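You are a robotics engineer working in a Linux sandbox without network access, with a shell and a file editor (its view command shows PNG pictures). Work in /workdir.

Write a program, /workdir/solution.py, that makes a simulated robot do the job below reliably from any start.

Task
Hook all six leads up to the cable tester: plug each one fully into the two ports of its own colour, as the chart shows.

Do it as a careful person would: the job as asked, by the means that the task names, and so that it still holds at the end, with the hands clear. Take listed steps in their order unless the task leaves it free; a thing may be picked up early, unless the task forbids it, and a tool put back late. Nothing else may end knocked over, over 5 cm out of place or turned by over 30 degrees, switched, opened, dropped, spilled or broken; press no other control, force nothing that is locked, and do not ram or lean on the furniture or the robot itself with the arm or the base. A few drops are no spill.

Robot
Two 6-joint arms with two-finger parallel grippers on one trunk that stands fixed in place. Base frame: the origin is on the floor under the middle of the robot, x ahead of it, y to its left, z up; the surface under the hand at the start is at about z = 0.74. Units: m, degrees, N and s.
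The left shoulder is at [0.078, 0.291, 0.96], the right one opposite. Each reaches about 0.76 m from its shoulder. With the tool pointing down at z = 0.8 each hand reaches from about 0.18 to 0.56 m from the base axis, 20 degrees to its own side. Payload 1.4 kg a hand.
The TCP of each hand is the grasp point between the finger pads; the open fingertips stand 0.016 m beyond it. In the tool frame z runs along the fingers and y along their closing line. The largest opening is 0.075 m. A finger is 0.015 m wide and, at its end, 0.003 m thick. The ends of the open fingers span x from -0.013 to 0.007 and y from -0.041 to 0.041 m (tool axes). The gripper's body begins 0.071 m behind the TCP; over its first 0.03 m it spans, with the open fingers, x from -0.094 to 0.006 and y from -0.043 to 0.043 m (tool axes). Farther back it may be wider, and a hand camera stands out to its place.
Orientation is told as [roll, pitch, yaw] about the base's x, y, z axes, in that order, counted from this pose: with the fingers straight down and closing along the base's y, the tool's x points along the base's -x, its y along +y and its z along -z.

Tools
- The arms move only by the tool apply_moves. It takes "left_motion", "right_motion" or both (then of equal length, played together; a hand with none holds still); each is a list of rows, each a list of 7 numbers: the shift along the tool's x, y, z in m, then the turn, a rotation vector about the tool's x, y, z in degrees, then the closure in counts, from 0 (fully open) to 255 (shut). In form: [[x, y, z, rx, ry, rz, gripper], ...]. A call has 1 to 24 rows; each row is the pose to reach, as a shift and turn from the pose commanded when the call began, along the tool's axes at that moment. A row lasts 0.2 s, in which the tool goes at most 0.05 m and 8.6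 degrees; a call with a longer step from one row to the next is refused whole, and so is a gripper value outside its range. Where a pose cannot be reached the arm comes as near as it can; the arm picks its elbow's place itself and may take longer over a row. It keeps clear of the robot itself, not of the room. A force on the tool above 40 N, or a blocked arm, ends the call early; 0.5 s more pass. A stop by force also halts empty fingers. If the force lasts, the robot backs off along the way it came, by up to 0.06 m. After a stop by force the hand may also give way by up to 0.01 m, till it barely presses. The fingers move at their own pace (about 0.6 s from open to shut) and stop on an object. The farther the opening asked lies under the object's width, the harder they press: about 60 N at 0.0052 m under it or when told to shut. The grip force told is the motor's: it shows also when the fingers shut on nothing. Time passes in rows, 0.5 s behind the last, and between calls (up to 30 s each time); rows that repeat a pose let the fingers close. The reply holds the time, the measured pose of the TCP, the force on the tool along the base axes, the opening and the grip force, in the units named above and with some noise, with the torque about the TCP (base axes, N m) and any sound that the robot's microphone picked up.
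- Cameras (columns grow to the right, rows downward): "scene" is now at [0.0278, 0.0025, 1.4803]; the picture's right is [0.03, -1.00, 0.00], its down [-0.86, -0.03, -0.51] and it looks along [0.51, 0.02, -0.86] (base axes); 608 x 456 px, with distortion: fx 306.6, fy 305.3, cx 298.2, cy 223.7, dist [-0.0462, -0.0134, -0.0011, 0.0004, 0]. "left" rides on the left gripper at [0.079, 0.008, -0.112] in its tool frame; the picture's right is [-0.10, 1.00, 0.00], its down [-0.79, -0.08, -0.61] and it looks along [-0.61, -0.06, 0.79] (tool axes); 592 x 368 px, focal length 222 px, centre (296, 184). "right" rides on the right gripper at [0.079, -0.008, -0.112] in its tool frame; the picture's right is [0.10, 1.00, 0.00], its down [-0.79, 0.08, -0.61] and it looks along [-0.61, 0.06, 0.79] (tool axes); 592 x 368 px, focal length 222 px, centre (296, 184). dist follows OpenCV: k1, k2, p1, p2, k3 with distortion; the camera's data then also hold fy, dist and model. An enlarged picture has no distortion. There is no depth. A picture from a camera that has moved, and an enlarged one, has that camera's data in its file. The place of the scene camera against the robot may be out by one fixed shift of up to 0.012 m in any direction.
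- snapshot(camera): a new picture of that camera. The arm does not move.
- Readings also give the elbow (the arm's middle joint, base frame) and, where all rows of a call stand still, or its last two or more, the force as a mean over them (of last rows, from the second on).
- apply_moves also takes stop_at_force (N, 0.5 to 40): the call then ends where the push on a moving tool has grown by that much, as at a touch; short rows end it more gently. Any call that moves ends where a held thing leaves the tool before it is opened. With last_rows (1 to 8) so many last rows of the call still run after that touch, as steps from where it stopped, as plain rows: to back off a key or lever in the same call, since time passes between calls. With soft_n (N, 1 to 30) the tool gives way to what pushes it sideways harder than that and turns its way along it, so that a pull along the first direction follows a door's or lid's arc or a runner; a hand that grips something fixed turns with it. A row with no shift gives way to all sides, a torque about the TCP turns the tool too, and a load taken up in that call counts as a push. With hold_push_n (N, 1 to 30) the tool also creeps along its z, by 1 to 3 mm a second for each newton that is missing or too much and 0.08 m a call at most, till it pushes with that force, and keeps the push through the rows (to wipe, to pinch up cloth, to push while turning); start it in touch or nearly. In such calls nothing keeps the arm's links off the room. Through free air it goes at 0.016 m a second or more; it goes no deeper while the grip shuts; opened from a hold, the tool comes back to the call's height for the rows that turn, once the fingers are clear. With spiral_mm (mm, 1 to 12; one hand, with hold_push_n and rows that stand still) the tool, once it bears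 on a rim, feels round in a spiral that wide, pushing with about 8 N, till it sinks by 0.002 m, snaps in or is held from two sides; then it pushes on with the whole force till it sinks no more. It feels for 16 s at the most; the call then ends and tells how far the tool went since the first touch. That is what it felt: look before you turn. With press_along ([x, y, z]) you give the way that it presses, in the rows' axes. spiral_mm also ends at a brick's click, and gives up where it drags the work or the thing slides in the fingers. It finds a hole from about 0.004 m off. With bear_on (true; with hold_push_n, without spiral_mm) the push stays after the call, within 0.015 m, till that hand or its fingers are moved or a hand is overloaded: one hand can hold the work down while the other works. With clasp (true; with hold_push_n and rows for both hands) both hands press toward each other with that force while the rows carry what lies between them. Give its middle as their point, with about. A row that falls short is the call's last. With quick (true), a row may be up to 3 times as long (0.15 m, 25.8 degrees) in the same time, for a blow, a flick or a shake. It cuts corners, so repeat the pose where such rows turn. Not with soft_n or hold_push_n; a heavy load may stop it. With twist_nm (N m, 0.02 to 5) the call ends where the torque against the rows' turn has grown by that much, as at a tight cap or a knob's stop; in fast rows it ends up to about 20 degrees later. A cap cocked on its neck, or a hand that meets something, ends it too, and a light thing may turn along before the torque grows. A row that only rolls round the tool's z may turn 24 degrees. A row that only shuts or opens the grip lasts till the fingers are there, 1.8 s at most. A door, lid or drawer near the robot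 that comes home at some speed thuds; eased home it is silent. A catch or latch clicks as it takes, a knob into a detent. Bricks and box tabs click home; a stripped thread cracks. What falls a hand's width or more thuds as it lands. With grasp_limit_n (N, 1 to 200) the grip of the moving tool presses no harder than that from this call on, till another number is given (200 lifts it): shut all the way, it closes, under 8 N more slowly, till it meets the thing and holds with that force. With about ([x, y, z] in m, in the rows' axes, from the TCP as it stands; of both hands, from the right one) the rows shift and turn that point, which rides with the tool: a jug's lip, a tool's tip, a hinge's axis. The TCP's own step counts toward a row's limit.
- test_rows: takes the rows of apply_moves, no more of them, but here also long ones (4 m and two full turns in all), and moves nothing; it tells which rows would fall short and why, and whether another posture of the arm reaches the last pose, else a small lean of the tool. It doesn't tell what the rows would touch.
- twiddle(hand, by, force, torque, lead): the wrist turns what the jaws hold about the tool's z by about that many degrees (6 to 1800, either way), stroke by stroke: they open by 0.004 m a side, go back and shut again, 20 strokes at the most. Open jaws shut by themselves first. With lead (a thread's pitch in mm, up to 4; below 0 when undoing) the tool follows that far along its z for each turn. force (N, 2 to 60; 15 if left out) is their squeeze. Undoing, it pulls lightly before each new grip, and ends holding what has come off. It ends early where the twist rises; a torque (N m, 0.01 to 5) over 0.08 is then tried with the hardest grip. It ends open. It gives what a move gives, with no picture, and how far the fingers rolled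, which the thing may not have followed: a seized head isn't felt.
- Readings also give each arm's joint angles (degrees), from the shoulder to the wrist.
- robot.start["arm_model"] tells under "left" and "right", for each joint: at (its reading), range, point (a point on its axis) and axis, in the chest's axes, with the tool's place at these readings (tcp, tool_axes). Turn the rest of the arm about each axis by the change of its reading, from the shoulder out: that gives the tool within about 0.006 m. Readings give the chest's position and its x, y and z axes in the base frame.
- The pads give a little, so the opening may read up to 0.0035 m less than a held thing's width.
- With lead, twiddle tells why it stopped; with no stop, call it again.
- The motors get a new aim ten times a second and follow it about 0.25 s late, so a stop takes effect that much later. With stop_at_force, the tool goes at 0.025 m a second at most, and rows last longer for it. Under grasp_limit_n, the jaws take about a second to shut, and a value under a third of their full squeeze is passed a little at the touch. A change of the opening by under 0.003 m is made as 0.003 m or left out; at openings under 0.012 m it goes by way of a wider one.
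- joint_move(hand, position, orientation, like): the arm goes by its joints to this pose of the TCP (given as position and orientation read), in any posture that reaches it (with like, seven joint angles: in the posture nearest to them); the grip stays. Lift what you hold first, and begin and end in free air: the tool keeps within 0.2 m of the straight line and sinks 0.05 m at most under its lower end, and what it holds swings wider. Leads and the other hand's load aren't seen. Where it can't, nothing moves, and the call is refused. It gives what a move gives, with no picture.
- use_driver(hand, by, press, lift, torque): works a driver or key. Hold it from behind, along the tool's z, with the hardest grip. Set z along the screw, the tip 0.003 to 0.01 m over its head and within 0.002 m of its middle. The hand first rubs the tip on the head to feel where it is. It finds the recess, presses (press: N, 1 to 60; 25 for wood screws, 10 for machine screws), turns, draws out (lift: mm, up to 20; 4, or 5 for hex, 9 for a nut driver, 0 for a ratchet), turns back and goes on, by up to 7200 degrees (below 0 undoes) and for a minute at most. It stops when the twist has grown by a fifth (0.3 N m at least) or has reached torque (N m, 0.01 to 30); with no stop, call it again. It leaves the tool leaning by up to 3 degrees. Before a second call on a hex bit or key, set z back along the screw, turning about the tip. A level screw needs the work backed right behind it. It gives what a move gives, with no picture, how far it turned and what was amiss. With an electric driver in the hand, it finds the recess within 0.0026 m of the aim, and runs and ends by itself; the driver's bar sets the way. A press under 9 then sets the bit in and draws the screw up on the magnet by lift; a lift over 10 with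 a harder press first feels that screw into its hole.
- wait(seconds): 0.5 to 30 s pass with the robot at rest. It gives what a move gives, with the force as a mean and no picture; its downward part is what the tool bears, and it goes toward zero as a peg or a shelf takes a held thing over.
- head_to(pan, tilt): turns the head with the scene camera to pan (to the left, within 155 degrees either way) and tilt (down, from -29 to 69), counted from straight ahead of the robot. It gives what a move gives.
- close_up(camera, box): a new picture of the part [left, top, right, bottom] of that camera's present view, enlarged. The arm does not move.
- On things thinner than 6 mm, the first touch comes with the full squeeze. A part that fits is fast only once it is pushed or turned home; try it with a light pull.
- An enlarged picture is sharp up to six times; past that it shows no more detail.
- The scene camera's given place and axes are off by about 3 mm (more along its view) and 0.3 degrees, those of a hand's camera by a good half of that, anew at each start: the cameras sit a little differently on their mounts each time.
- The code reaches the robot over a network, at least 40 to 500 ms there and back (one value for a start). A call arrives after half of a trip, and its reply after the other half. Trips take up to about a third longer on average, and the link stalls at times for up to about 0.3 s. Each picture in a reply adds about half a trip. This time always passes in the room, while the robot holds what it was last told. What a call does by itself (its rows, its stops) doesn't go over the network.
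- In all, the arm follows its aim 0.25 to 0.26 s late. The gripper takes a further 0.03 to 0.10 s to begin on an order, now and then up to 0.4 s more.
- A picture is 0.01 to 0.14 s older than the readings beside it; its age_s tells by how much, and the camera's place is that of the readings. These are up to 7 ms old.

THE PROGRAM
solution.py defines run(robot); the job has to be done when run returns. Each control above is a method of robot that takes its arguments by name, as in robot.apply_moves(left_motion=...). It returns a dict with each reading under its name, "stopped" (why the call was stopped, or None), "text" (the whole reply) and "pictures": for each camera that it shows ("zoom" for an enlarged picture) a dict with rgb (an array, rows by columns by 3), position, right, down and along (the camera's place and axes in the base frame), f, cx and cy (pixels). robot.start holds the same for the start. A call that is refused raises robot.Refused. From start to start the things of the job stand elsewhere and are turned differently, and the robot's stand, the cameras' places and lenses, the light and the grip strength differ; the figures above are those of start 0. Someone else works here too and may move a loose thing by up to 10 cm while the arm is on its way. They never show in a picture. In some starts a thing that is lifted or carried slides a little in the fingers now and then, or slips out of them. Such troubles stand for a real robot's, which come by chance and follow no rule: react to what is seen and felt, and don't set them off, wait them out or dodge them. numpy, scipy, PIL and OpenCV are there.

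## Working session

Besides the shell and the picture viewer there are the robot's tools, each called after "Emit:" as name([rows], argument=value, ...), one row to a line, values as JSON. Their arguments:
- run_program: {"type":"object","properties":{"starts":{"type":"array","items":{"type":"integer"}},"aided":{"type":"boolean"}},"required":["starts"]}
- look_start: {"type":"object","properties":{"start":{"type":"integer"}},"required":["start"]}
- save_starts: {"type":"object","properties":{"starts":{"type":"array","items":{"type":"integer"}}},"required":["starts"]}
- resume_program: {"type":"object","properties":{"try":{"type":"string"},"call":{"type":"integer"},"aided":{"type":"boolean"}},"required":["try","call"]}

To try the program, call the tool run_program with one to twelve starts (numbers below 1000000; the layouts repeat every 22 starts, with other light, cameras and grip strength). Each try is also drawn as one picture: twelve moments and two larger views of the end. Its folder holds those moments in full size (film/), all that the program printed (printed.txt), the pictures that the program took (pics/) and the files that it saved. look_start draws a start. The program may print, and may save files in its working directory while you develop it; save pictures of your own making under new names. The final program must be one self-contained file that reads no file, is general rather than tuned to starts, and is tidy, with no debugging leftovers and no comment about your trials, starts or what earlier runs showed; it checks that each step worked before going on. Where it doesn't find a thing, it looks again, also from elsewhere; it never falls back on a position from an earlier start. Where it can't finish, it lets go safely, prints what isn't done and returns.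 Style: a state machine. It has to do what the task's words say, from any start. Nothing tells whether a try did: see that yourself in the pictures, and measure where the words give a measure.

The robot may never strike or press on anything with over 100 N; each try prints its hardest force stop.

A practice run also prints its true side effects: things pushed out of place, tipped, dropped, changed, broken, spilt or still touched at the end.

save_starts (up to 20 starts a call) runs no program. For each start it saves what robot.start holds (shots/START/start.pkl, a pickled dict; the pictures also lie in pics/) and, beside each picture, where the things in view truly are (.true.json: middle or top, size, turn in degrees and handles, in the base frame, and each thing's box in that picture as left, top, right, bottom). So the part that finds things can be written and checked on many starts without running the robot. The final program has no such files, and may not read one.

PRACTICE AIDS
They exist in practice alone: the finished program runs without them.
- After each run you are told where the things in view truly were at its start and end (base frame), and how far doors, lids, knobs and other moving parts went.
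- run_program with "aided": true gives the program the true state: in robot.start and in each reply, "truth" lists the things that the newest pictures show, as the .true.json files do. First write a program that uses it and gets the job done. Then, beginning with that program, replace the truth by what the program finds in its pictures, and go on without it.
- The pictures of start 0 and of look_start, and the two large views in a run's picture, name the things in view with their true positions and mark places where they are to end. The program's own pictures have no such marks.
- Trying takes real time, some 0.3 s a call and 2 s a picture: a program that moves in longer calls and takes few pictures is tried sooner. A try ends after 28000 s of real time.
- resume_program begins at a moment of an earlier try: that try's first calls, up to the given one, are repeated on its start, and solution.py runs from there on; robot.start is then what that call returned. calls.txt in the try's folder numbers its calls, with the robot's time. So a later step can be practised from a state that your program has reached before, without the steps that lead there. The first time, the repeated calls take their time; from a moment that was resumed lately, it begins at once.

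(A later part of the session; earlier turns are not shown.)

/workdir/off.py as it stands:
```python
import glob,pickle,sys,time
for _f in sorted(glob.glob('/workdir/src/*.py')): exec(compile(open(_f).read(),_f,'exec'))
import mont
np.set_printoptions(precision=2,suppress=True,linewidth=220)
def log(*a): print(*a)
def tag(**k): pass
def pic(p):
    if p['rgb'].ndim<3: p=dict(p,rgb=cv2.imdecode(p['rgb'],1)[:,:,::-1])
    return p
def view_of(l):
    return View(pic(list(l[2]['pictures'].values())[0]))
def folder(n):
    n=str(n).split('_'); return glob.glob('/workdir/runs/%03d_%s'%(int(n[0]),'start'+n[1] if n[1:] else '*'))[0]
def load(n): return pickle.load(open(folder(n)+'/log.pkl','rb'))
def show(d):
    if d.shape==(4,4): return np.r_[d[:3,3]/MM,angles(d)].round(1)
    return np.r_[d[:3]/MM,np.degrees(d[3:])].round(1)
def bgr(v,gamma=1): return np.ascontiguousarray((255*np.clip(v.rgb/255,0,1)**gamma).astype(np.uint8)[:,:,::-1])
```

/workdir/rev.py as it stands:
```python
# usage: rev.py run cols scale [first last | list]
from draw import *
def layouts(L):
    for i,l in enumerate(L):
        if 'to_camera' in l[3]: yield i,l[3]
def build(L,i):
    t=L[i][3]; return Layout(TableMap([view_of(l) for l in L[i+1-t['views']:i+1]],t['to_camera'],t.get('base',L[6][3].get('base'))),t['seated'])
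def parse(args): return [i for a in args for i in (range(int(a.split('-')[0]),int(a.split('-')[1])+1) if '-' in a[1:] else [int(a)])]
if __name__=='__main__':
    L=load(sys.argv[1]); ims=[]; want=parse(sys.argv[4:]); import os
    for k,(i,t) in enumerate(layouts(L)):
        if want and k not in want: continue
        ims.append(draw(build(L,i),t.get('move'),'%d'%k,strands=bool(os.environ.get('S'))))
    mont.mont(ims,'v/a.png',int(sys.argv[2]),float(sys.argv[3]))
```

```bash
cd /workdir && ls && wc -l src/*.py solution.py && grep -n "cover(" src/*.py && diff -r src old/src_v8
```

```text
__pycache__
an1.py
an2.py
an3.py
an4.py
an5.py
an6.py
an7.py
dev.py
draw.py
e1.py
e2.py
e3.py
ed.py
exp.py
exp_insert.py
final.py
fits.pkl
fits2.pkl
gaps.pkl
geo0.py
geo1.py
greys.pkl
kin.py
lg.sh
lib0.py
mk.sh
mont.py
off.py
old
pics
pics.py
replay.py
res4.pkl
rev.py
runs
rv.py
s.sh
setup_exp.py
shots
sm.sh
solution.py
src
start0
t1.py
t10.py
t11.py
t12.py
t13.py
t14.py
t15.py
t16.py
t17.py
t18.py
t19.py
t2.py
t20.py
t21.py
t22.py
t23.py
t24.py
t25.py
t26.py
t27.py
t28.py
t29.py
t3.py
t30.py
t31.py
t32.py
t33.py
t34.py
t35.py
t36.py
t37.py
t38.py
t39.py
t4.py
t40.py
t41.py
t42.py
t43.py
t44.py
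t45.py
t46.py
t47.py
t48.py
t49.py
t5.py
t50.py
t51.py
t52.py
t6.py
t7.py
t8.py
t9.py
v
vis0.py
x16.py
x17.py
x18.py
x19.py
x20.py
x21.py
    98 src/10_base.py
    74 src/20_things.py
   206 src/30_panel.py
    73 src/40_plug.py
   356 src/50_arm.py
   188 src/55_table.py
    62 src/60_head.py
   459 src/70_plan.py
   471 src/80_job.py
  1939 solution.py
  3926 total
src/55_table.py:91:    def cover(self, colours, points):
src/55_table.py:185:        hidden = self.cover([colour], points[:, None] + span(2.5 * MM, CELL)[:, None] * normals[:, None]).max(1) < 0.3
src/55_table.py:186:        return points[hidden & (self.cover(others, points) > 0.7)]
src/80_job.py:428:    def recover(self):
diff -r src/60_head.py old/src_v8/60_head.py
42,47c42,43
<         grid = pose_grid([depths, span(3 * MM, 0.5 * MM), 0], [0, 0, span(9, 1.5)])
<         start, score = outline.search(view, to_camera, pose(port), grid)
<         for turn in (15, -15) if score < 0.75 else ():
<             skewed, better = outline.search(view, to_camera, pose(port, euler(yaw=turn)), grid)
<             if better > score + 0.15:
<                 start, score = skewed, better - 0.15
---
>         start, score = outline.search(view, to_camera, pose(port),
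>                                       pose_grid([depths, span(3 * MM, 0.5 * MM), 0], [0, 0, span(9, 1.5)]))
diff -r src/70_plan.py old/src_v8/70_plan.py
53,57d52
< def skew(stance):
<     """By how many degrees the fingers come down askew."""
<     return -np.degrees(np.arcsin(stance[0, 1]))
< 
< 
60c55
<     return 0.7 * MM * max(abs(skew(stance)) - 24.5, 0)
---
>     return 0.7 * MM * max(np.degrees(np.arcsin(abs(stance[0, 1]))) - 24.5, 0)
157,163d151
<     def jams(self, end, place, stance):
<         """Whether a plug's pin would run into a box as the fingers turn it into line."""
<         tips = apply(place, [end.nose * euler(yaw=turn)[:, 0] for turn in (0, skew(stance))])[:, None, :2]
<         low, high = np.stack([box_block(box)[:, :2] for box in BOXES], 1)
<         before, after = np.minimum(tips - low, high - tips).min(2).max(1)
<         return after > max(before, 0) + 3 * MM
< 
280c268
<         return [grip for grip in self.grips(end.place, end.opening) if not self.layout.jams(end, end.place, grip[1])]
---
>         return self.grips(end.place, end.opening)
286,287c274,275
<         return ((arm, stance) for stance in PLUGGING_STANCES if not self.layout.jams(end, place, stance)
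<                 for arm in arms if self.can_stand(arm, place @ stance, end.opening + extra_room(stance)))
---
>         return ((arm, stance) for stance in PLUGGING_STANCES for arm in arms
>                 if self.can_stand(arm, place @ stance, end.opening + extra_room(stance)))
319c307
<         """Pushes home a plug that hangs part way out of its port, and maybe askew."""
---
>         """Pushes home a plug that hangs part way out of its port."""
321d308
<         end.opening += min(4 * gap, 10 * MM)
452,453c439
<                 grips[index] = [grip for grip in self.grips(place, opening + 4 * MM)
<                                 if way == "tug" or not self.layout.jams(end, place, grip[1])]
---
>                 grips[index] = self.grips(place, opening + 4 * MM)
```

```bash
cd /workdir && cat src/55_table.py && cat t52.py && cat t50.py
```

```text
# --------------------------------------------------------------------------
# The table from above: where the cables and the loose plugs lie
# --------------------------------------------------------------------------

CELL = 1.25 * MM
MAP_CORNER = np.array([0.1, 0.58])
MAP_CELLS = (384, 928)
MAP_HEIGHT = 6.5 * MM
STRIDE = 5 * MM


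def map_points(cells):
    """World x and y of map cells given as column and row."""
    return MAP_CORNER - np.asarray(cells)[..., ::-1] * CELL


def map_cells(points):
    return (MAP_CORNER - np.asarray(points)[..., :2])[..., ::-1] / CELL


def along_line(points, stride):
    """Points at even strides along a polyline."""
    run = np.r_[0, np.cumsum(np.linalg.norm(np.diff(points, axis=0), axis=1))]
    return np.stack([np.interp(np.arange(0, run[-1] + stride, stride), run, column) for column in points.T], 1)


def patch(xs, ys):
    """The points of a level grid."""
    return np.stack(np.meshgrid(xs, ys, [0.0], indexing="ij"), -1).reshape(-1, 3)


def against_table(rgb, known):
    """Log colours less those of the bare table near by, which takes out light and cast."""
    logs = log_colour(rgb)
    soft = cv2.GaussianBlur(logs, (0, 0), 1.2)
    rough = cv2.morphologyEx(soft, cv2.MORPH_GRADIENT, np.ones((11, 11))).max(2)
    odd = soft - np.median(soft[known], axis=0)
    bare = known & (rough < 0.16) & (np.ptp(odd, axis=2) < 0.1) & (np.abs(odd).max(2) < 0.5)
    sums = cv2.resize(np.dstack([logs, np.ones_like(rough)]) * (bare[..., None] + np.float32(1e-4)), None,
                      fx=0.25, fy=0.25, interpolation=cv2.INTER_AREA)
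    sums = cv2.GaussianBlur(sums, (0, 0), 4) + 0.2 * cv2.GaussianBlur(sums, (0, 0), 14)
    return logs - cv2.resize(sums[..., :3] / sums[..., 3:], rough.shape[::-1])


def without_specks(layer, cells):
    """What is left of a layer when all that is narrower than so many cells is taken out."""
    return cv2.morphologyEx(layer, cv2.MORPH_OPEN, np.ones((cells | 1, cells | 1)))


class TableMap:
    """For each lead's colour, how much each spot of the table looks like it."""

    def __init__(self, views, to_camera, base):
        self.camera = inv(to_camera)[:3, 3]
        cells = np.stack(np.meshgrid(np.arange(MAP_CELLS[1]), np.arange(MAP_CELLS[0])), -1)
        points = apply(to_camera, np.dstack([map_points(cells), np.full(MAP_CELLS, MAP_HEIGHT)]))
        table = np.ones(MAP_CELLS, np.float32)
        for block in [box_block(box) for box in BOXES] + [BEHIND_BOXES]:
            self.blank(table, corners(block + np.array([[-3], [3]]) * MM))
        self.blank(table, apply(base, patch(*STAND.T[:2]) + TABLE_HEIGHT * UP))
        relative, depth = np.zeros(MAP_CELLS + (3,), np.float32), np.zeros(MAP_CELLS)
        for view in views:
            pixels = view.project(points)
            margin = np.minimum(pixels, view.size - 1 - pixels).min(2) * table
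            better = margin > depth
            if better.any():
                relative[better] = against_table(sample(view.rgb, pixels), margin > 0)[better]
                depth[better] = margin[better]
        relative = cv2.GaussianBlur(relative, (0, 0), 0.6)
        rgb = np.exp(relative + log_colour(PAINT["table"])) - 12
        self.rgb = rgb  # DEV
        self.likeness = {colour: hue_likeness(rgb, colour) for colour in ("red", "blue", "yellow", "green")}
        plain = 1 - ramp(sum(self.likeness.values()), 0, 0.5)
        red, blue = relative[..., 0], relative[..., 2]
        self.likeness["white"] = plain * np.minimum(ramp(blue, 0.02, 0.14), ramp(blue - red, 0.03, 0.09))
        glossy = np.minimum(ramp(-red, 0.2, 0.4), ramp(blue - red, 0.08, 0.15))
        self.likeness["black"] = plain * np.maximum(ramp(-relative.max(2), 0.5, 0.8), without_specks(glossy, 5))
        for likeness in self.likeness.values():
            likeness -= without_specks(likeness, 32)

    def along_sight(self, points, height):
        """The points moved along the camera's rays to another height."""
        rays = points - self.camera
        return self.camera + rays * ((height - self.camera[2]) / rays[..., 2])[..., None]

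    def blank(self, layer, points):
        """Clears the part of a map layer that a convex thing with these corners hides."""
        cells = map_cells(self.along_sight(points, MAP_HEIGHT)).round().astype(np.int32)
        cv2.fillConvexPoly(layer, cv2.convexHull(cells), 0)

    def cover(self, colours, points):
        """How much each point is covered by a lead of one of these colours."""
        return sample(np.max([self.likeness[colour] for colour in colours], axis=0), map_cells(points))

    def as_seen(self, kind, middles):
        """The frames of plugs with these middles, stretched as the slanting view stretches them."""
        ray = middles[0, :3, 3] - self.camera
        slant = np.abs(ray @ middles[:, :3, :2] / ray[2])
        wider = np.hypot(1, slant[:, 1]) if kind.is_round else 1 + 0.8 * slant[:, 1] * kind.height / kind.width
        frames = middles.copy()
        frames[:, :3, :2] *= np.c_[1 + 0.7 * slant[:, 0] * kind.height / kind.length, wider][:, None]
        return frames @ pose(-kind.middle)

    def match(self, likeness, hiding, kind, middles):
        """How well a plug lying at each of these poses explains the map; 1 at best."""
        frames = self.as_seen(kind, middles)

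        def look(xs, ys, layer=likeness):
            return sample(layer, map_cells(apply_each(frames, patch(xs, ys)))).reshape(-1, len(xs), len(ys))

        along, behind = np.linspace(1.5 * MM - kind.length, -1.5 * MM, 9), -kind.length - np.arange(4, 17, 3) * MM
        across, flanks = np.array([-1, 0, 1]) * (kind.width / 2 - MM), np.array([-1, 1]) * (kind.width / 2 + 2 * MM)
        body = np.minimum(look(along, across) + 0.6 * look(along, across, hiding), 1)
        return (0.5 * body.min(2).mean(1) + 0.3 * body.mean((1, 2)) + 0.2 * look(behind, [0]).mean((1, 2))
                - 0.4 * look(along, flanks).mean((1, 2)) - 0.3 * look([2 * MM, 5 * MM, 9 * MM], across).mean((1, 2))
                - 0.15 * look(behind[:2], 0.85 * flanks).mean((1, 2)))

    def hiding(self, colour):
        """Where other leads may hide this one."""
        return np.max([self.likeness[other] for other in COLOURS if other != colour], axis=0)

    def best_match(self, likeness, hiding, kind, point):
        """The score and the middle of the best plug near a point."""
        middle = pose([*point, kind.height / 2])
        for grid in (pose_grid([span(0.015, 0.003), span(0.015, 0.003), 0], [0, 0, span(90, 10)]),
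                     pose_grid([span(0.007, 0.001), span(0.002, 0.0005), 0],
                               [0, 0, np.r_[span(9, 1.5), 180 + span(9, 1.5)]])):
            scores = self.match(likeness, hiding, kind, middle @ grid)
            middle = middle @ grid[np.argmax(scores)]
        return scores.max(), middle

    def plugs(self, colour, seated_in):
        """The loose plugs of this colour, each as its pose and its cable, the clearest first."""
        likeness, hiding, found = self.likeness[colour].copy(), self.hiding(colour), []
        for box in seated_in:
            self.blank(likeness, corners(plug_block(colour, box)))
        for _ in range(6):
            _, thickest, _, cell = cv2.minMaxLoc(cv2.GaussianBlur(likeness, (0, 0), 5 * MM / CELL))
            if thickest < 0.4:
                break
            kind = PLUGS[colour]
            score, middle = self.best_match(likeness, hiding, kind, map_points(cell))
            if colour in SIDEWAYS:
                tipped_score, tipped = self.best_match(likeness, hiding, SIDEWAYS[colour], map_points(cell))
                if tipped_score - 0.15 > score:
                    score, middle, kind = tipped_score - 0.15, tipped, SIDEWAYS[colour]
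            body = patch(span(0.5, 0.1) * kind.length, span(0.4, 0.2) * kind.width)
            if score > 0.4 and sample(likeness, map_cells(apply(middle, body))).mean() > 0.45:
                plug = at_height(middle, PLUGS[colour].height / 2) @ pose(-kind.middle)
                cable = self.trace(colour, apply(plug, kind.tail), heading(plug) + 180)
                found.append((score + 0.3 * ramp(len(cable) * STRIDE, 0.02, 0.1), plug, cable))
            self.blank(likeness, apply(middle, body * [1.3, 1.8, 1]))
        self.__dict__.setdefault("scores", {})[colour] = sorted((round(float(f[0]), 2) for f in found), reverse=True)  # DEV
        return [entry[1:] for entry in sorted(found, key=lambda entry: -entry[0]) if entry[0] > 0.7]

    def trace(self, colour, start, bearing):
        """Follows a cable from a point, also beneath other cables. Gives points STRIDE apart."""
        own = cv2.GaussianBlur(self.likeness[colour], (0, 0), 1.0)
        hiding = cv2.dilate(self.hiding(colour), np.ones((3, 3)))
        worth = np.maximum(np.minimum(4 * own - 1, 0.6 + 0.4 * own), 1.05 * hiding - 1)
        turns = np.radians(span(24, 4))
        paths, ways, scores = np.array([[start[:2]]]), np.radians([bearing]), np.zeros(1)
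        best, best_score = paths[0], -np.inf
        for _ in range(int(CABLE_LENGTH / STRIDE)):
            ways = (ways[:, None] + turns).ravel()
            points = np.repeat(paths[:, -1], len(turns), axis=0) + STRIDE * np.c_[np.cos(ways), np.sin(ways)]
            scores = (scores[:, None] - 4 * turns ** 2).ravel() + sample(worth, map_cells(points))
            order = np.argsort(-scores)
            distinct = np.unique(np.c_[points / (1.5 * MM), ways / 0.14][order].round(), axis=0, return_index=True)[1]
            keep = order[np.sort(distinct)[:50]]
            paths = np.concatenate([paths[keep // len(turns)], points[keep, None]], axis=1)
            ways, scores = ways[keep], scores[keep]
            if scores[0] > best_score:
                best, best_score = paths[0], scores[0]
            elif scores[0] < best_score - 5:
                break
        return best

    def crossings(self, colour, cable, others):
        """The points of a traced cable at which a lead of one of the other colours lies on it."""
        if len(cable) < 2 or not others:
            return np.zeros((0, 2))
        points = along_line(cable, CELL)
        normals = unit(np.gradient(points, axis=0)[:, ::-1] * [1, -1])
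        hidden = self.cover([colour], points[:, None] + span(2.5 * MM, CELL)[:, None] * normals[:, None]).max(1) < 0.3
        return points[hidden & (self.cover(others, points) > 0.7)]


from rev import *
import off,collections,itertools
off.log=lambda *a:None
from t50 import xings
def mk(th):
    def crossings(self, colour, cable, others):
        if len(cable) < 2 or not others: return np.zeros((0, 2))
        points = along_line(cable, CELL); normals = unit(np.gradient(points, axis=0)[:, ::-1] * [1, -1])
        hidden = self.cover([colour], points[:, None] + span(2.5 * MM, CELL)[:, None] * normals[:, None]).max(1) < 0.3
        return points[hidden & (self.cover(others, points) > th)]
    return crossings
C=collections.Counter(); ch=[]; jam=[]
for d in sorted(glob.glob('runs/02[68]_*')+glob.glob('runs/03[12]_*')):
    if d.endswith('028_start88'): continue
    L=pickle.load(open(d+'/log.pkl','rb')); txt=open(d+'/log.txt').read().split('=====')[1:]; n=0
    for k,(i,t) in enumerate(layouts(L)):
        if 'move' not in t: continue
        n+=1
        if k>11: continue
        lay=build(L,i); res={}
        name,_,G,_,way=t['move']
        if way in('plug','lift','slide') and name in lay.ends and lay.ends[name].plug is not None:
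            e=lay.ends[name]
            if lay.jams(e,e.place,inv(e.place)@G): jam.append((d[6:],k,name[0],'FAILED' in txt[n-1]))
        for th in (.7,.45):
            TableMap.crossings=mk(th)
            res[th]={(nm[0][:3]+nm[1][0]):(lay.needs_unlinking(e) if e.mate_name in lay.ends else lay.is_pinned(e)) for nm,e in lay.ends.items()}
            loose=sorted({nm[0] for nm in lay.ends})
            for a,b in itertools.combinations(loose,2):
                for p,dip,old in xings(lay,a,b):
                    if abs(dip[0]-dip[1])>.35:
                        u=int(dip[1]<dip[0]); C[th,'hit' if old[u] else 'miss','false' if old[1-u] else '']+=1
        df=[(x,res[.45][x]) for x in res[.7] if res[.7][x]!=res[.45][x]]
        if df: ch.append('%s:%d %s'%(d[6:].replace('start',''),k,' '.join(x+'+-'[not v] for x,v in df)))
print(sorted(C.items())); print('; '.join(ch)); print(jam)
# over/under at geometric crossings: old test vs comparison of the two cables' dips
from rev import *
def xings(lay,a,b):
    out=[]
    for ca in lay.cables[a]:
        for cb in lay.cables[b]:
            if len(ca)<3 or len(cb)<3: continue
            pa,pb=along_line(ca,CELL),along_line(cb,CELL); D=np.linalg.norm(pa[:,None]-pb,axis=2)
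            while D.min()<1.0*MM:
                i,j=np.unravel_index(D.argmin(),D.shape); D[max(i-12,0):i+13]=9
                if any(np.linalg.norm(pa[i]-o[0])<.01 for o in out): continue
                dip=[lay.table.cover([c],p[max(k-4,0):k+5]).min() for c,p,k in((a,pa,i),(b,pb,j))]
                old=[bool((nearest(pa[i][None],lay.crossings(l,u))<8*MM)[0]) for l,u in((a,b),(b,a))]
                out.append((pa[i],dip,old))
    return out
if __name__=='__main__':
  for r,ks in (('31_161',(7,8,9)),('32_161',(7,8)),('32_205',(7,8)),('32_183',(7,)),('31_154',(3,4,5,7)),('31_88',(4,5))):
    L=load(r); ls=list(layouts(L))
    for k in ks:
        lay=build(L,ls[k][0]); print(r,k,' | '.join('%s w%.2f r%.2f %s'%((p/MM).round().astype(int),*d,''.join(c for c,o in zip('wr',old) if o) or '-') for p,d,old in sorted(xings(lay,'white','red'),key=lambda x:-x[0][0])),[lay.is_pinned(lay.ends[n]) for n in(('white','RETURN'),('red','SEND'))])
```

```bash
cd /workdir && cat src/70_plan.py
```

```text
# --------------------------------------------------------------------------
# Choosing the next move. A "place" is a level pose on a plug or cable, with x
# toward the pin; a "stance" is the hand's pose in that frame.
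# --------------------------------------------------------------------------

GRASP_BACK, GRASP_HEIGHT = 19 * MM, 2.5 * MM    # the pinch behind a body's front and over its underside
GRASP_ROOM = 16 * MM                            # how much wider than a thing the fingers open
SLACK_SPAN, TAUT_SPAN = 0.33, 0.42              # distances between the two plugs of a lead
LANDING = -0.045                                # where the pins of a hanging lead are set on the table
HALF_LEAD = int(CABLE_LENGTH / STRIDE / 2) + 2
# The bow that a hooked-up lead makes, from a port: x, and y toward its other port.
BOW = np.array([[0, 0], [-46, 0], [-68, 7], [-90, 26], [-120, 62], [-150, 105], [-200, 175]]) * MM
# Fingers that come down askew turn a plug into line as they shut.
PLUGGING_STANCES = [pose(rotation=euler(yaw=yaw)) for yaw in (0, 12, -12, 24, -24, 32, -32, 40, -40)]
STANCES = PLUGGING_STANCES[:5] + [pose(euler(yaw=yaw) @ [-pitch / 8 * MM, 0, 0], euler(0, pitch, yaw))
                                  for yaw, pitch in ((0, 20), (0, 40), (180, 40), (180, 20), (180, 0))]
UPRIGHT_STANCES = [stance for stance in STANCES if angles(stance)[1] > 30]


def hanging(count):
    """The heights along a cable that comes out of a seated plug."""
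    return np.interp(np.arange(count) * STRIDE, [0, 0.05, 0.2, 0.27, 0.42], [PORT_HEIGHT, 0.038, 0.015, 0.015, 0.038])


def bow_of(colour):
    return np.vstack([along_line(PORTS[colour, box][:2] + BOW * [1, -np.sign(middle)], STRIDE)
                      for box, middle in BOXES.items()])


def place_on(plug, kind):
    middle = apply(plug, [-GRASP_BACK, 0, 0])
    return level(middle, middle[2] - kind.height / 2 + GRASP_HEIGHT, heading(plug))


def places_along(line):
    ways = -np.gradient(line, axis=0)
    return np.array([level(point, 0.0, np.degrees(np.arctan2(way[1], way[0]))) for point, way in zip(line, ways)])


def slid(place, bearing, lengths):
    """The place moved by each of these lengths in one direction."""
    return np.array([shifted(place, length * euler(yaw=bearing)[:, 0]) for length in lengths])


def peeling_path(start, spot, length):
    """The poses in which a hand lifts a lead till it hangs free, sets its pins down and lays it out backward."""
    top, room = length + 0.05, min(LANDING - spot[0, 3], length - 0.03)
    over, landing = shifted(start, [min(0.04, -0.12 - start[0, 3]), 0, 0]), shifted(spot, [room, 0, 0])
    return [at_height(start, 0.04), at_height(over, top), at_height(landing, top),
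            at_height(landing, length - 0.01), at_height(spot, max(length - room - 0.04, 6 * MM))]


def skew(stance):
    """By how many degrees the fingers come down askew."""
    return -np.degrees(np.arcsin(stance[0, 1]))


def extra_room(stance):
    """How much wider the fingers have to open when they come down far askew."""
    return 0.7 * MM * max(abs(skew(stance)) - 24.5, 0)


def hindrance(places, opening, nose, points):
    """From 0 to 1, how nearly things with these points get between the fingers or lie over the nose."""
    local = (np.vstack([points, [9, 9, 9]]) - places[:, None, :3, 3]) @ places[:, :3, :3]
    x, aside = local[..., 0], np.maximum(np.abs(local[..., 1]) - opening / 2, 0)
    caught = 1 - ramp(np.hypot(x, 1.5 * aside), 3 * MM, 16 * MM)
    overhead = (local[..., 2] > 10 * MM) & (x > 0) & (x < nose) & (aside == 0)
    return np.maximum(caught, 0.4 * overhead).max(1)


def nearest(points, others):
    """Each point's distance from the nearest of the others, seen from above."""
    others = np.vstack([np.reshape(others, (-1, 2)), [9, 9]])
    return np.linalg.norm(points[:, None, :2] - others, axis=2).min(1)


class End:
    """A loose end of a lead: the box it belongs in, its plug's pose if seen, and its cable from there."""

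    def __init__(self, colour, box, plug, cable):
        self.colour, self.box, self.plug, self.cable = colour, box, plug, cable[:HALF_LEAD]
        self.name, self.mate_name = (colour, box), (colour, other_box(box))
        self.kind, self.port, self.outward = PLUGS[colour], PORTS[colour, box], np.sign(BOXES[box])
        self.opening, self.nose = self.kind.width + GRASP_ROOM, GRASP_BACK + self.kind.pin
        self.place = None if plug is None else place_on(plug, self.kind)
        self.point = cable[0] if plug is None else self.place[:2, 3]
        self.distance = abs(self.point[1] - self.port[1])
        self.strand = np.c_[self.cable, np.full(len(self.cable), 3 * MM)]
        if plug is not None:
            body = patch(np.linspace(-self.kind.length, 4 * MM, 8), np.array([-0.4, 0.4]) * self.kind.width)
            self.strand = np.vstack([self.strand, apply(plug, body)])

    def room_inside(self, points):
        """How far points lie from the mate's port toward this end's own."""
        return (points[..., 1] - PORTS[self.mate_name][1]) * self.outward

    def hindrance(self, points):
        return hindrance(self.place[None], self.opening, self.nose, points)[0]


class Move:
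    """An arm takes an end at a place and plugs it in, or lifts, slides, tugs or peels it to a spot."""

    def __init__(self, way, end, arm, stance, place, spot=None, length=0.0):
        self.way, self.end, self.arm, self.stance, self.place, self.spot = way, end, arm, stance, place, spot
        self.length = length        # how far a peeled lead hangs down
        self.by_cable = way in ("tug", "peel")
        self.opening = GRASP_ROOM if self.by_cable else end.opening + extra_room(stance)


class Layout:
    """The loose ends and everything in their way, as one survey of the table shows them."""

    def __init__(self, table, seated):
        self.table, self.seated = table, seated
        self.ends, self.strands, self.cables = {}, {}, {}
        self.blocks = np.array([BEHIND_BOXES, *map(box_block, BOXES), *(plug_block(*name) for name in seated)])
        for colour in COLOURS:
            self.read_lead(colour)
        self.strands.update({name: end.strand for name, end in self.ends.items()})

    def read_lead(self, colour):
        table = self.table
        filled = [box for box in BOXES if (colour, box) in self.seated]
        empty = [box for box in BOXES if box not in filled]
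        found = table.plugs(colour, filled)[:len(empty)] if empty else []
        plugs, cables = [plug for plug, _ in found], [cable for _, cable in found]
        for box in filled:
            axis = plug_axis(colour, box)
            cables.append(table.trace(colour, table.along_sight(axis[-1], MAP_HEIGHT), 180))
            near = cables[-1][:HALF_LEAD if empty else None]
            strand = table.along_sight(np.c_[near, np.full(len(near), MAP_HEIGHT)], hanging(len(near)))
            self.strands[colour, box] = np.vstack([axis, strand])
        self.cables[colour] = [cable[:HALF_LEAD + 4] for cable in cables]
        if len(cables) == 1 and len(cables[0]) > HALF_LEAD:
            cables.insert(len(plugs), cables[0][::-1])
            plugs.append(None)
        if len(plugs) == 2:
            # The plug from which the cable runs anticlockwise goes to the left box, which leaves no loop.
            ring = np.vstack([cables[0][:HALF_LEAD], cables[1][:HALF_LEAD][::-1]])
            if cv2.contourArea(ring.astype(np.float32), oriented=True) < 0:
                empty.reverse()
        for box, plug, cable in zip(empty, plugs, cables):
            self.ends[colour, box] = End(colour, box, plug, cable)

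    def others(self, end, but=()):
        """Points along all the other ends of leads."""
        return np.vstack([np.zeros((0, 3))] + [points for name, points in self.strands.items()
                                               if name != end.name and name not in but])

    def clearance(self, pinch, opening):
        """The hand's distance from the boxes and from the seated plugs."""
        points = apply(pinch, hand_points(opening))[:, None]
        return np.linalg.norm(points - np.clip(points, self.blocks[:, 0], self.blocks[:, 1]), axis=2).min()

    def jams(self, end, place, stance):
        """Whether a plug's pin would run into a box as the fingers turn it into line."""
        tips = apply(place, [end.nose * euler(yaw=turn)[:, 0] for turn in (0, skew(stance))])[:, None, :2]
        low, high = np.stack([box_block(box)[:, :2] for box in BOXES], 1)
        before, after = np.minimum(tips - low, high - tips).min(2).max(1)
        return after > max(before, 0) + 3 * MM

    def neighbours(self, end):
        return [other for other in self.ends.values() if other.colour != end.colour]

    def is_roofed(self, end):
        """Whether a loose plug lies right under a seated one, where the fingers cannot get round it."""
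        return any(end.hindrance(plug_axis(*name)) > 0.9 for name in self.seated)

    def covered_by(self, end):
        """How many loose plugs would lie under this lead once it is hooked up."""
        bow = np.insert(bow_of(end.colour), 2, PORT_HEIGHT, axis=1)
        return sum(other.hindrance(bow) for other in self.neighbours(end) if other.plug is not None)

    def crossings(self, lower, upper):
        """The points at which one lead lies under another."""
        return np.vstack([np.zeros((0, 2))] + [self.table.crossings(lower, cable, [upper])
                                               for cable in self.cables[lower]])

    def is_pinned(self, end):
        """Whether this end's cable first meets one of the other loose leads from below."""
        cable = np.vstack([end.cable, self.strands.get(end.mate_name, end.strand)[HALF_LEAD::-1, :2]])

        def first(crossings):
            return np.min(np.flatnonzero(nearest(cable, crossings) < 8 * MM), initial=len(cable))

        return any(first(self.crossings(end.colour, colour)) < first(self.crossings(colour, end.colour))
                   for colour in {other.colour for other in self.neighbours(end)})

    def journey(self, colour):
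        """How far to the left a lead has to go to lie between its ports."""
        goal = np.mean([PORTS[colour, box][1] for box in BOXES])
        return goal - np.mean([cable[0, 1] for cable in self.cables[colour]])

    def needs_unlinking(self, end):
        """Of two linked leads that go the same way, one with round plugs is peeled, else the outer one."""
        def rank(colour):
            return PLUGS[colour].is_round, abs(self.journey(colour))

        return any(rank(end.colour) > rank(colour) and self.journey(end.colour) * self.journey(colour) > 0
                   and len(self.crossings(end.colour, colour)) and len(self.crossings(colour, end.colour))
                   for colour in {other.colour for other in self.neighbours(end)})

    def lies_askew(self, end):
        """Whether a loose lead points sideways or backward, so that turning one plug to its port would kink it."""
        way = np.mean([half.cable[0] - half.cable[-1] for half in (end, self.ends[end.mate_name])], axis=0)
        return np.linalg.norm(way) > 0.07 and unit(way)[0] < 0.15

    def passes_loose_plugs(self, end, goal):
        return any((other.point[1] - end.point[1]) * (other.point[1] - goal[1]) < 0 for other in self.neighbours(end))

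    def retreat(self, end):
        """How far a plug has to be drawn back before it can be lifted without hooking a cable."""
        x, y, z = apply(inv(end.place), self.others(end)).T
        overhead = (z > 10 * MM) & (x > 0) & (np.abs(y) < end.opening / 2)
        return np.max(end.nose + 0.02 - x[overhead], initial=0.012)


class Planner:
    """Picks the move that gets on with the job and least disturbs the leads that are still loose."""

    def __init__(self, layout, arms, setbacks):
        self.layout, self.arms, self.setbacks = layout, arms, setbacks

    def best_move(self, peeled):
        layout, ends = self.layout, self.layout.ends.values()
        grips = {end.name: self.free_grips(end) for end in ends}
        peels = {end.colour: self.peel(end) for end in ends if end.outward > 0 and end.mate_name in layout.ends
                 and self.needs_peeling(end, peeled.count(end.colour))}
        costs = {end.name: 0.9 if peels.get(end.colour) else self.cost(end, not grips[end.name]) for end in ends}
        ranked = sorted(ends, key=lambda end: costs[end.name])
        log("  ranks", " ".join("%s-%s%s %.1f" % (e.colour[:3], e.box[0], "" if grips[e.name] else "!", costs[e.name]) for e in ranked))
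        moves = (peels.get(end.colour) or self.move_for(end, grips[end.name]) for end in ranked)
        return next(filter(None, moves), None)

    # -- Which end is next

    def needs_peeling(self, end, peels):
        """Whether a loose lead is laid out anew: when it is linked, lies askew or cannot be got at otherwise."""
        stubborn = len(self.setbacks[end.name] + self.setbacks[end.mate_name]) >= 4 * (peels + 1)
        return peels < 3 and (stubborn or self.layout.lies_askew(end) or self.layout.needs_unlinking(end))

    def must_make_way(self, end):
        """Whether this end lies where its mate, which is nearer its port, would have to cross it."""
        mate = self.layout.ends.get(end.mate_name)
        return mate is not None and mate.distance < end.distance and end.room_inside(end.point) < 0.028

    def cost(self, end, stuck):
        """First the plugs near their ports, then their mates from the middle out, then the outlying leads."""
        layout, mate = self.layout, self.layout.ends.get(end.mate_name)
        cost = 0.5 * len(self.setbacks[end.name])
        if mate is None:
            return (cost + 1 + 6 * abs(PORTS[end.mate_name][1]) + 1.5 * layout.is_pinned(end)
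                    + 0.2 * layout.covered_by(end) + 0.5 * stuck)
        near, far = sorted((end, mate), key=lambda either: either.distance)
        first = far if self.must_make_way(far) else near
        outlying = ramp(-far.room_inside(far.point), 0.02, 0.07)
        if stuck:
            return cost + 0.8 + 4.2 * outlying + (end is not first) * (1 - outlying)
        return cost + near.distance + abs(end.point[1]) + 5.5 * outlying + 6 * (end is not first)

    # -- How the hand can take it

    def can_stand(self, arm, pinch, opening):
        return self.layout.clearance(pinch, opening) > 3 * MM and arm.reaches(pinch)

    def grips(self, place, opening, stances=STANCES):
        """The arms and stances in which a place can be taken, the plainest first."""
        arms = sorted(self.arms, key=lambda arm: -arm.outward * (place[1, 3] - arm.base[1, 3]))
        return [(arm, stance) for stance in stances for arm in arms if self.can_stand(arm, place @ stance, opening)]

    def tries_at(self, end, point):
        """How often taking this end at this point has come to nothing."""
        return sum(np.linalg.norm(point - tried) < 0.012 for tried in self.setbacks[end.name])

    def free_grips(self, end):
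        if end.plug is None or self.tries_at(end, end.point) > 1 or end.hindrance(self.layout.others(end)) > 0.8:
            return []
        return [grip for grip in self.grips(end.place, end.opening) if not self.layout.jams(end, end.place, grip[1])]

    def plugging_grips(self, end, place):
        home = pose(end.port - [GRASP_BACK - 8 * MM, 0, 5 * MM])
        arms = sorted(self.arms, key=lambda arm: -arm.outward * (end.port[1] - arm.base[1, 3]))
        arms = [arm for arm in arms if arm.reaches(home)]
        return ((arm, stance) for stance in PLUGGING_STANCES if not self.layout.jams(end, place, stance)
                for arm in arms if self.can_stand(arm, place @ stance, end.opening + extra_room(stance)))

    # -- Where it goes

    def move_for(self, end, grips):
        if not grips:
            blocker = self.blocker(end)
            return blocker and self.drag(blocker) or self.drag(end)
        if self.must_make_way(end):
            return self.lift(end, grips) or self.plug(end) or self.drag(end)
        return self.plug(end) or self.lift(end, grips) or self.drag(end)

    def blocker(self, end):
        """Another loose plug that keeps the fingers off this one and can itself be taken."""
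        for other in self.layout.ends.values():
            if (other is not end and end.plug is not None and np.linalg.norm(other.point - end.point) < 0.08
                    and len(self.setbacks[other.name]) <= len(self.setbacks[end.name])
                    and end.hindrance(other.strand) > 0.8 and self.free_grips(other)):
                return other
        return None

    def anchor(self, end):
        mate = self.layout.ends.get(end.mate_name)
        return PORTS[end.mate_name][:2] if mate is None else mate.point

    def plug(self, end):
        grip = next(self.plugging_grips(end, end.place), None)
        if grip is None or np.linalg.norm(self.anchor(end) - end.port[:2]) > TAUT_SPAN:
            return None
        return Move("plug", end, *grip, end.place)

    def reseat(self, name, gap):
        """Pushes home a plug that hangs part way out of its port, and maybe askew."""
        end = End(*name, pose(PORTS[name] - [gap, 0, 0]), np.zeros((0, 2)))
        end.opening += min(4 * gap, 10 * MM)
        grip = next(self.plugging_grips(end, end.place), None)
        return grip and Move("reseat", end, *grip, end.place)

    def resting_turns(self, end, points):
        """By how many degrees the springy cable turns a plug outward that is laid on each of these points."""
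        chords = points - self.anchor(end)
        bends = np.arcsin(np.minimum(np.linalg.norm(chords, axis=1) / (CABLE_LENGTH + 0.06), 1))
        return np.clip(0.7 * np.degrees(bends - np.arcsin(unit(chords)[:, 0])), -20, 70)

    def resting_spots(self, end):
        """Places for a plug between its ports."""
        points = patch(np.arange(-0.26, -0.055, 0.015), span(0.36, 0.012))[:, :2]
        chords = points - self.anchor(end)
        points = points[(end.room_inside(points) > 0.045) & (np.linalg.norm(chords, axis=1) < SLACK_SPAN)
                        & (chords[:, 1] * end.outward > 0.04) & (points[:, 0] + end.nose < -0.012)]
        return np.reshape([level(point, GRASP_HEIGHT, end.outward * turn)
                           for point, turn in zip(points, self.resting_turns(end, points))], (-1, 4, 4))

    def recoil(self, end, spot):
        """Where a plug may end up that is laid on a spot; a loop in its cable turns it farther than usual."""
        beyond = end.outward * heading(end.place) - self.resting_turns(end, end.point[None])[0]
        turn = end.outward * np.clip(beyond, 0, 40) * (end.mate_name in self.layout.seated)
        return shifted(spot, [0, -0.03 * end.outward, 0]) @ pose(rotation=euler(yaw=turn))

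    def lift(self, end, grips, start=None):
        """Lays a plug on a free spot, if possible one from which an arm can take it to its port."""
        spots, others = self.resting_spots(end), self.layout.others(end)
        points = spots[:, :2, 3]
        costs = 4 * np.linalg.norm(points - (end.point if start is None else start), axis=1)
        costs += 2 * (nearest(points, self.setbacks[end.name] + [end.point]) < 0.02)
        for ahead, weight in ((0, 2), (0.015, 1), (-0.015, 1), (-0.04, 0.6)):
            costs += weight * hindrance(spots @ pose([ahead, 0, 0]), end.opening + 8 * MM, end.nose, others)
        for crossing in self.layout.table.crossings(end.colour, end.cable, set(COLOURS) - {end.colour})[:1]:
            costs += 6 * ramp(unit(points - crossing) @ unit(crossing - end.point), 0.1, 0.6)
        costs += [1.5 * self.layout.passes_loose_plugs(end, point) for point in points]
        shortening = np.linalg.norm(end.point - end.cable[-1]) - np.linalg.norm(points - end.cable[-1], axis=1)
        costs += 8 * np.maximum(shortening - 0.05, 0)
        best, least = None, 7.0
        for _ in range(min(40, len(spots))):
            spot, cost = spots[np.argmin(costs)], costs.min()
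            if cost >= least:
                break
            grip = next((grip for grip in grips if self.can_stand(grip[0], spot @ grip[1], end.opening + 6 * MM)), None)
            onward = next(self.plugging_grips(end, self.recoil(end, spot)), None) if grip else None
            if onward:
                cost += 100 * extra_room(onward[1])
            elif grip:
                cost += 1.2 if self.must_make_way(end) else 2 + 6 * abs(spot[1, 3] - end.port[1])
                costs += (np.abs(points[:, 1] - spot[1, 3]) < 0.015) * 0.3
            if grip and cost < least:
                best, least = Move("lift", end, *grip, end.place, spot), cost
            costs += (np.linalg.norm(points - spot[:2, 3], axis=1) < 0.02) * 9
        return best

    def rolled(self, move, last):
        """The roll and the hand's pose that tip a plug over from its side, if possible not the way of the last roll."""
        ways = sorted((roll == last, length, abs(turn), turn, roll)
                      for roll in (58, -58) for length in np.arange(0.005, 0.12, 0.02) for turn in span(90, 45))
        for _, length, _, turn, roll in ways:
            place = slid(move.place, heading(move.place) + 180 + turn, [length])[0]
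            pinch = at_height(place, 9 * MM) @ pose(rotation=euler(roll)) @ move.stance
            if self.can_stand(move.arm, pinch, move.opening):
                return roll, pinch
        return None, None

    def lanes(self, middle, others):
        """Where across the table a lead may be laid out, the freest lanes near its middle first."""
        lanes = span(0.38, 0.01)
        costs = 7 * np.abs(lanes - middle)
        for xs, weight in ((np.arange(-0.16, -0.02, 0.02), 2), (np.arange(-0.3, -0.16, 0.02), 0.5)):
            room = nearest(patch(xs, lanes), others[:, :2]).reshape(len(xs), -1).min(0)
            costs += weight * (1 - ramp(room, 0, 0.1))
        for _ in range(6):
            lane = lanes[np.argmin(costs)]
            costs[np.abs(lanes - lane) < 0.025] = np.inf
            yield lane

    def peel(self, first):
        """Takes a lead as near its bend as it lies free, to lay it out in a lane that the arm can reach."""
        ends = first, self.layout.ends[first.mate_name]
        others, takes = self.layout.others(first, but=[first.mate_name]), []
        for end in ends:
            places = places_along(end.cable)
            lengths = CABLE_LENGTH / 2 + np.abs(CABLE_LENGTH / 2 - STRIDE * np.arange(len(places)))
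            takes += [(length + 0.15 * blocked, end, place, length - end.kind.tail[0] + end.kind.pin, arm, stance)
                      for length, blocked, place in zip(lengths, hindrance(places, GRASP_ROOM, 0, others), places)
                      if blocked < 0.5 and length < 0.75 * CABLE_LENGTH and not self.tries_at(end, place[:2, 3])
                      for arm, stance in self.grips(place, GRASP_ROOM, UPRIGHT_STANCES)]
        for lane in self.lanes(np.mean([end.point[1] for end in ends]), others):
            for _, end, place, length, arm, stance in sorted(takes, key=lambda take: take[0]):
                spots = (level([x, lane], 0.0, 90 * end.outward)
                         for x in np.arange(LANDING + 0.03 - length, -0.2, 0.01))
                spot = next((spot for spot in spots if self.can_stand(arm, spot @ stance, GRASP_ROOM)), None)
                if spot is not None and arm.can_follow(peeling_path(place @ stance, spot @ stance, length)):
                    return Move("peel", end, arm, stance, place, spot, length)
        return None

    def awkwardness(self, end, places):
        """How hard the plug would be to take at each of these places."""
        x, y = places[:, :2, 3].T
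        crossed = ramp(-end.room_inside(places[:, :2, 3]), -0.03, 0.0) * (end.mate_name in self.layout.seated)
        return (1.5 * hindrance(places, end.opening + 0.015, end.nose, self.layout.others(end)) + 0.8 * crossed
                + 1.5 * ramp(x, -0.09, -0.03) + ramp(-x, 0.2, 0.28) + ramp(np.abs(y), 0.36, 0.5))

    def drag(self, end):
        """Draws a plug that cannot be lifted as it lies into the open, by its body or by its cable."""
        others, lengths, choices = self.layout.others(end), np.arange(12) * 0.01, []
        loose = self.layout.others(end, but=self.layout.seated)
        takes = [("tug", GRASP_ROOM, 2 * i, place) for i, place in enumerate(places_along(end.cable)[::2]) if i]
        if end.plug is not None and not self.layout.is_roofed(end):
            takes.append(("slide", end.opening, 0, end.place))
        for way, opening, index, place in takes:
            options = []
            for turn in span(150, 30) if way == "slide" else span(60, 30):
                spots = results = slid(place, heading(place) + 180 + turn, lengths)
                blocked = hindrance(spots, opening, 0, others)
                if way == "slide":
                    costs = 0.5 * blocked[0] + 25 * np.maximum.accumulate(blocked) * np.maximum(lengths - 0.035, 0)
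                    costs[2:] += 1.2 * np.maximum.accumulate(hindrance(spots[2:], opening, 0, loose))
                else:
                    trail = np.vstack([end.point, end.cable[1:index], spots[:, :2, 3]])
                    results = places_along(along_line(trail, 0.01))[:len(lengths)]
                    costs = 3 * blocked[0] + 0.25 * np.cumsum(np.maximum.accumulate(blocked)) + abs(turn) / 200
                costs += self.awkwardness(end, results) + 3 * np.abs(lengths - 0.05)
                options.append((costs[3:].min(), spots[3 + np.argmin(costs[3:])]))
            handicap = 4 * index * STRIDE + 0.8 * self.tries_at(end, place[:2, 3])
            choices += [(cost + handicap, way, opening, index, place, spot) for cost, spot in options]
        grips = {}
        for _, way, opening, index, place, spot in sorted(choices, key=lambda choice: choice[0]):
            if index not in grips:
                grips[index] = [grip for grip in self.grips(place, opening + 4 * MM)
                                if way == "tug" or not self.layout.jams(end, place, grip[1])]
            for arm, stance in grips[index]:
                if self.can_stand(arm, spot @ stance, opening + 4 * MM):
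                    return Move(way, end, arm, stance, place, spot)
        return None
```

```bash
cd /workdir && sed -i "s#glob.glob('runs/02\[68\]_\*')+glob.glob('runs/03\[12\]_\*')#glob.glob(sys.argv[1])#" t52.py && sed -i '1a import sys' t52.py && (timeout 560 python3 t52.py 'runs/031_start1[56]*' > /tmp/a.txt 2>&1 & timeout 560 python3 t52.py 'runs/032_*' > /tmp/b.txt 2>&1; wait); cat /tmp/a.txt /tmp/b.txt
```

```text
[((0.45, 'hit', ''), 394), ((0.7, 'hit', ''), 389), ((0.7, 'miss', ''), 5)]
31_154:7 redS+; 31_161:2 whiR-; 31_161:5 redS+ whiR-; 31_161:6 redS+ whiR-; 31_161:7 redS+ whiR-; 31_161:9 redS+ whiR-; 31_161:11 redS+; 31_164:8 bluR+
[]
[((0.45, 'hit', ''), 166), ((0.7, 'hit', ''), 160), ((0.7, 'miss', ''), 6)]
32_161:2 whiR-; 32_161:4 redS+ whiR-; 32_161:5 redS+ whiR-; 32_161:6 redS+ whiR-; 32_161:7 redS+ whiR-; 32_161:8 redS+ whiR-; 32_161:11 whiR+; 32_183:8 greS+
[('32_start161', 7, 'white', True), ('32_start205', 7, 'white', True), ('32_start205', 8, 'white', True)]
```

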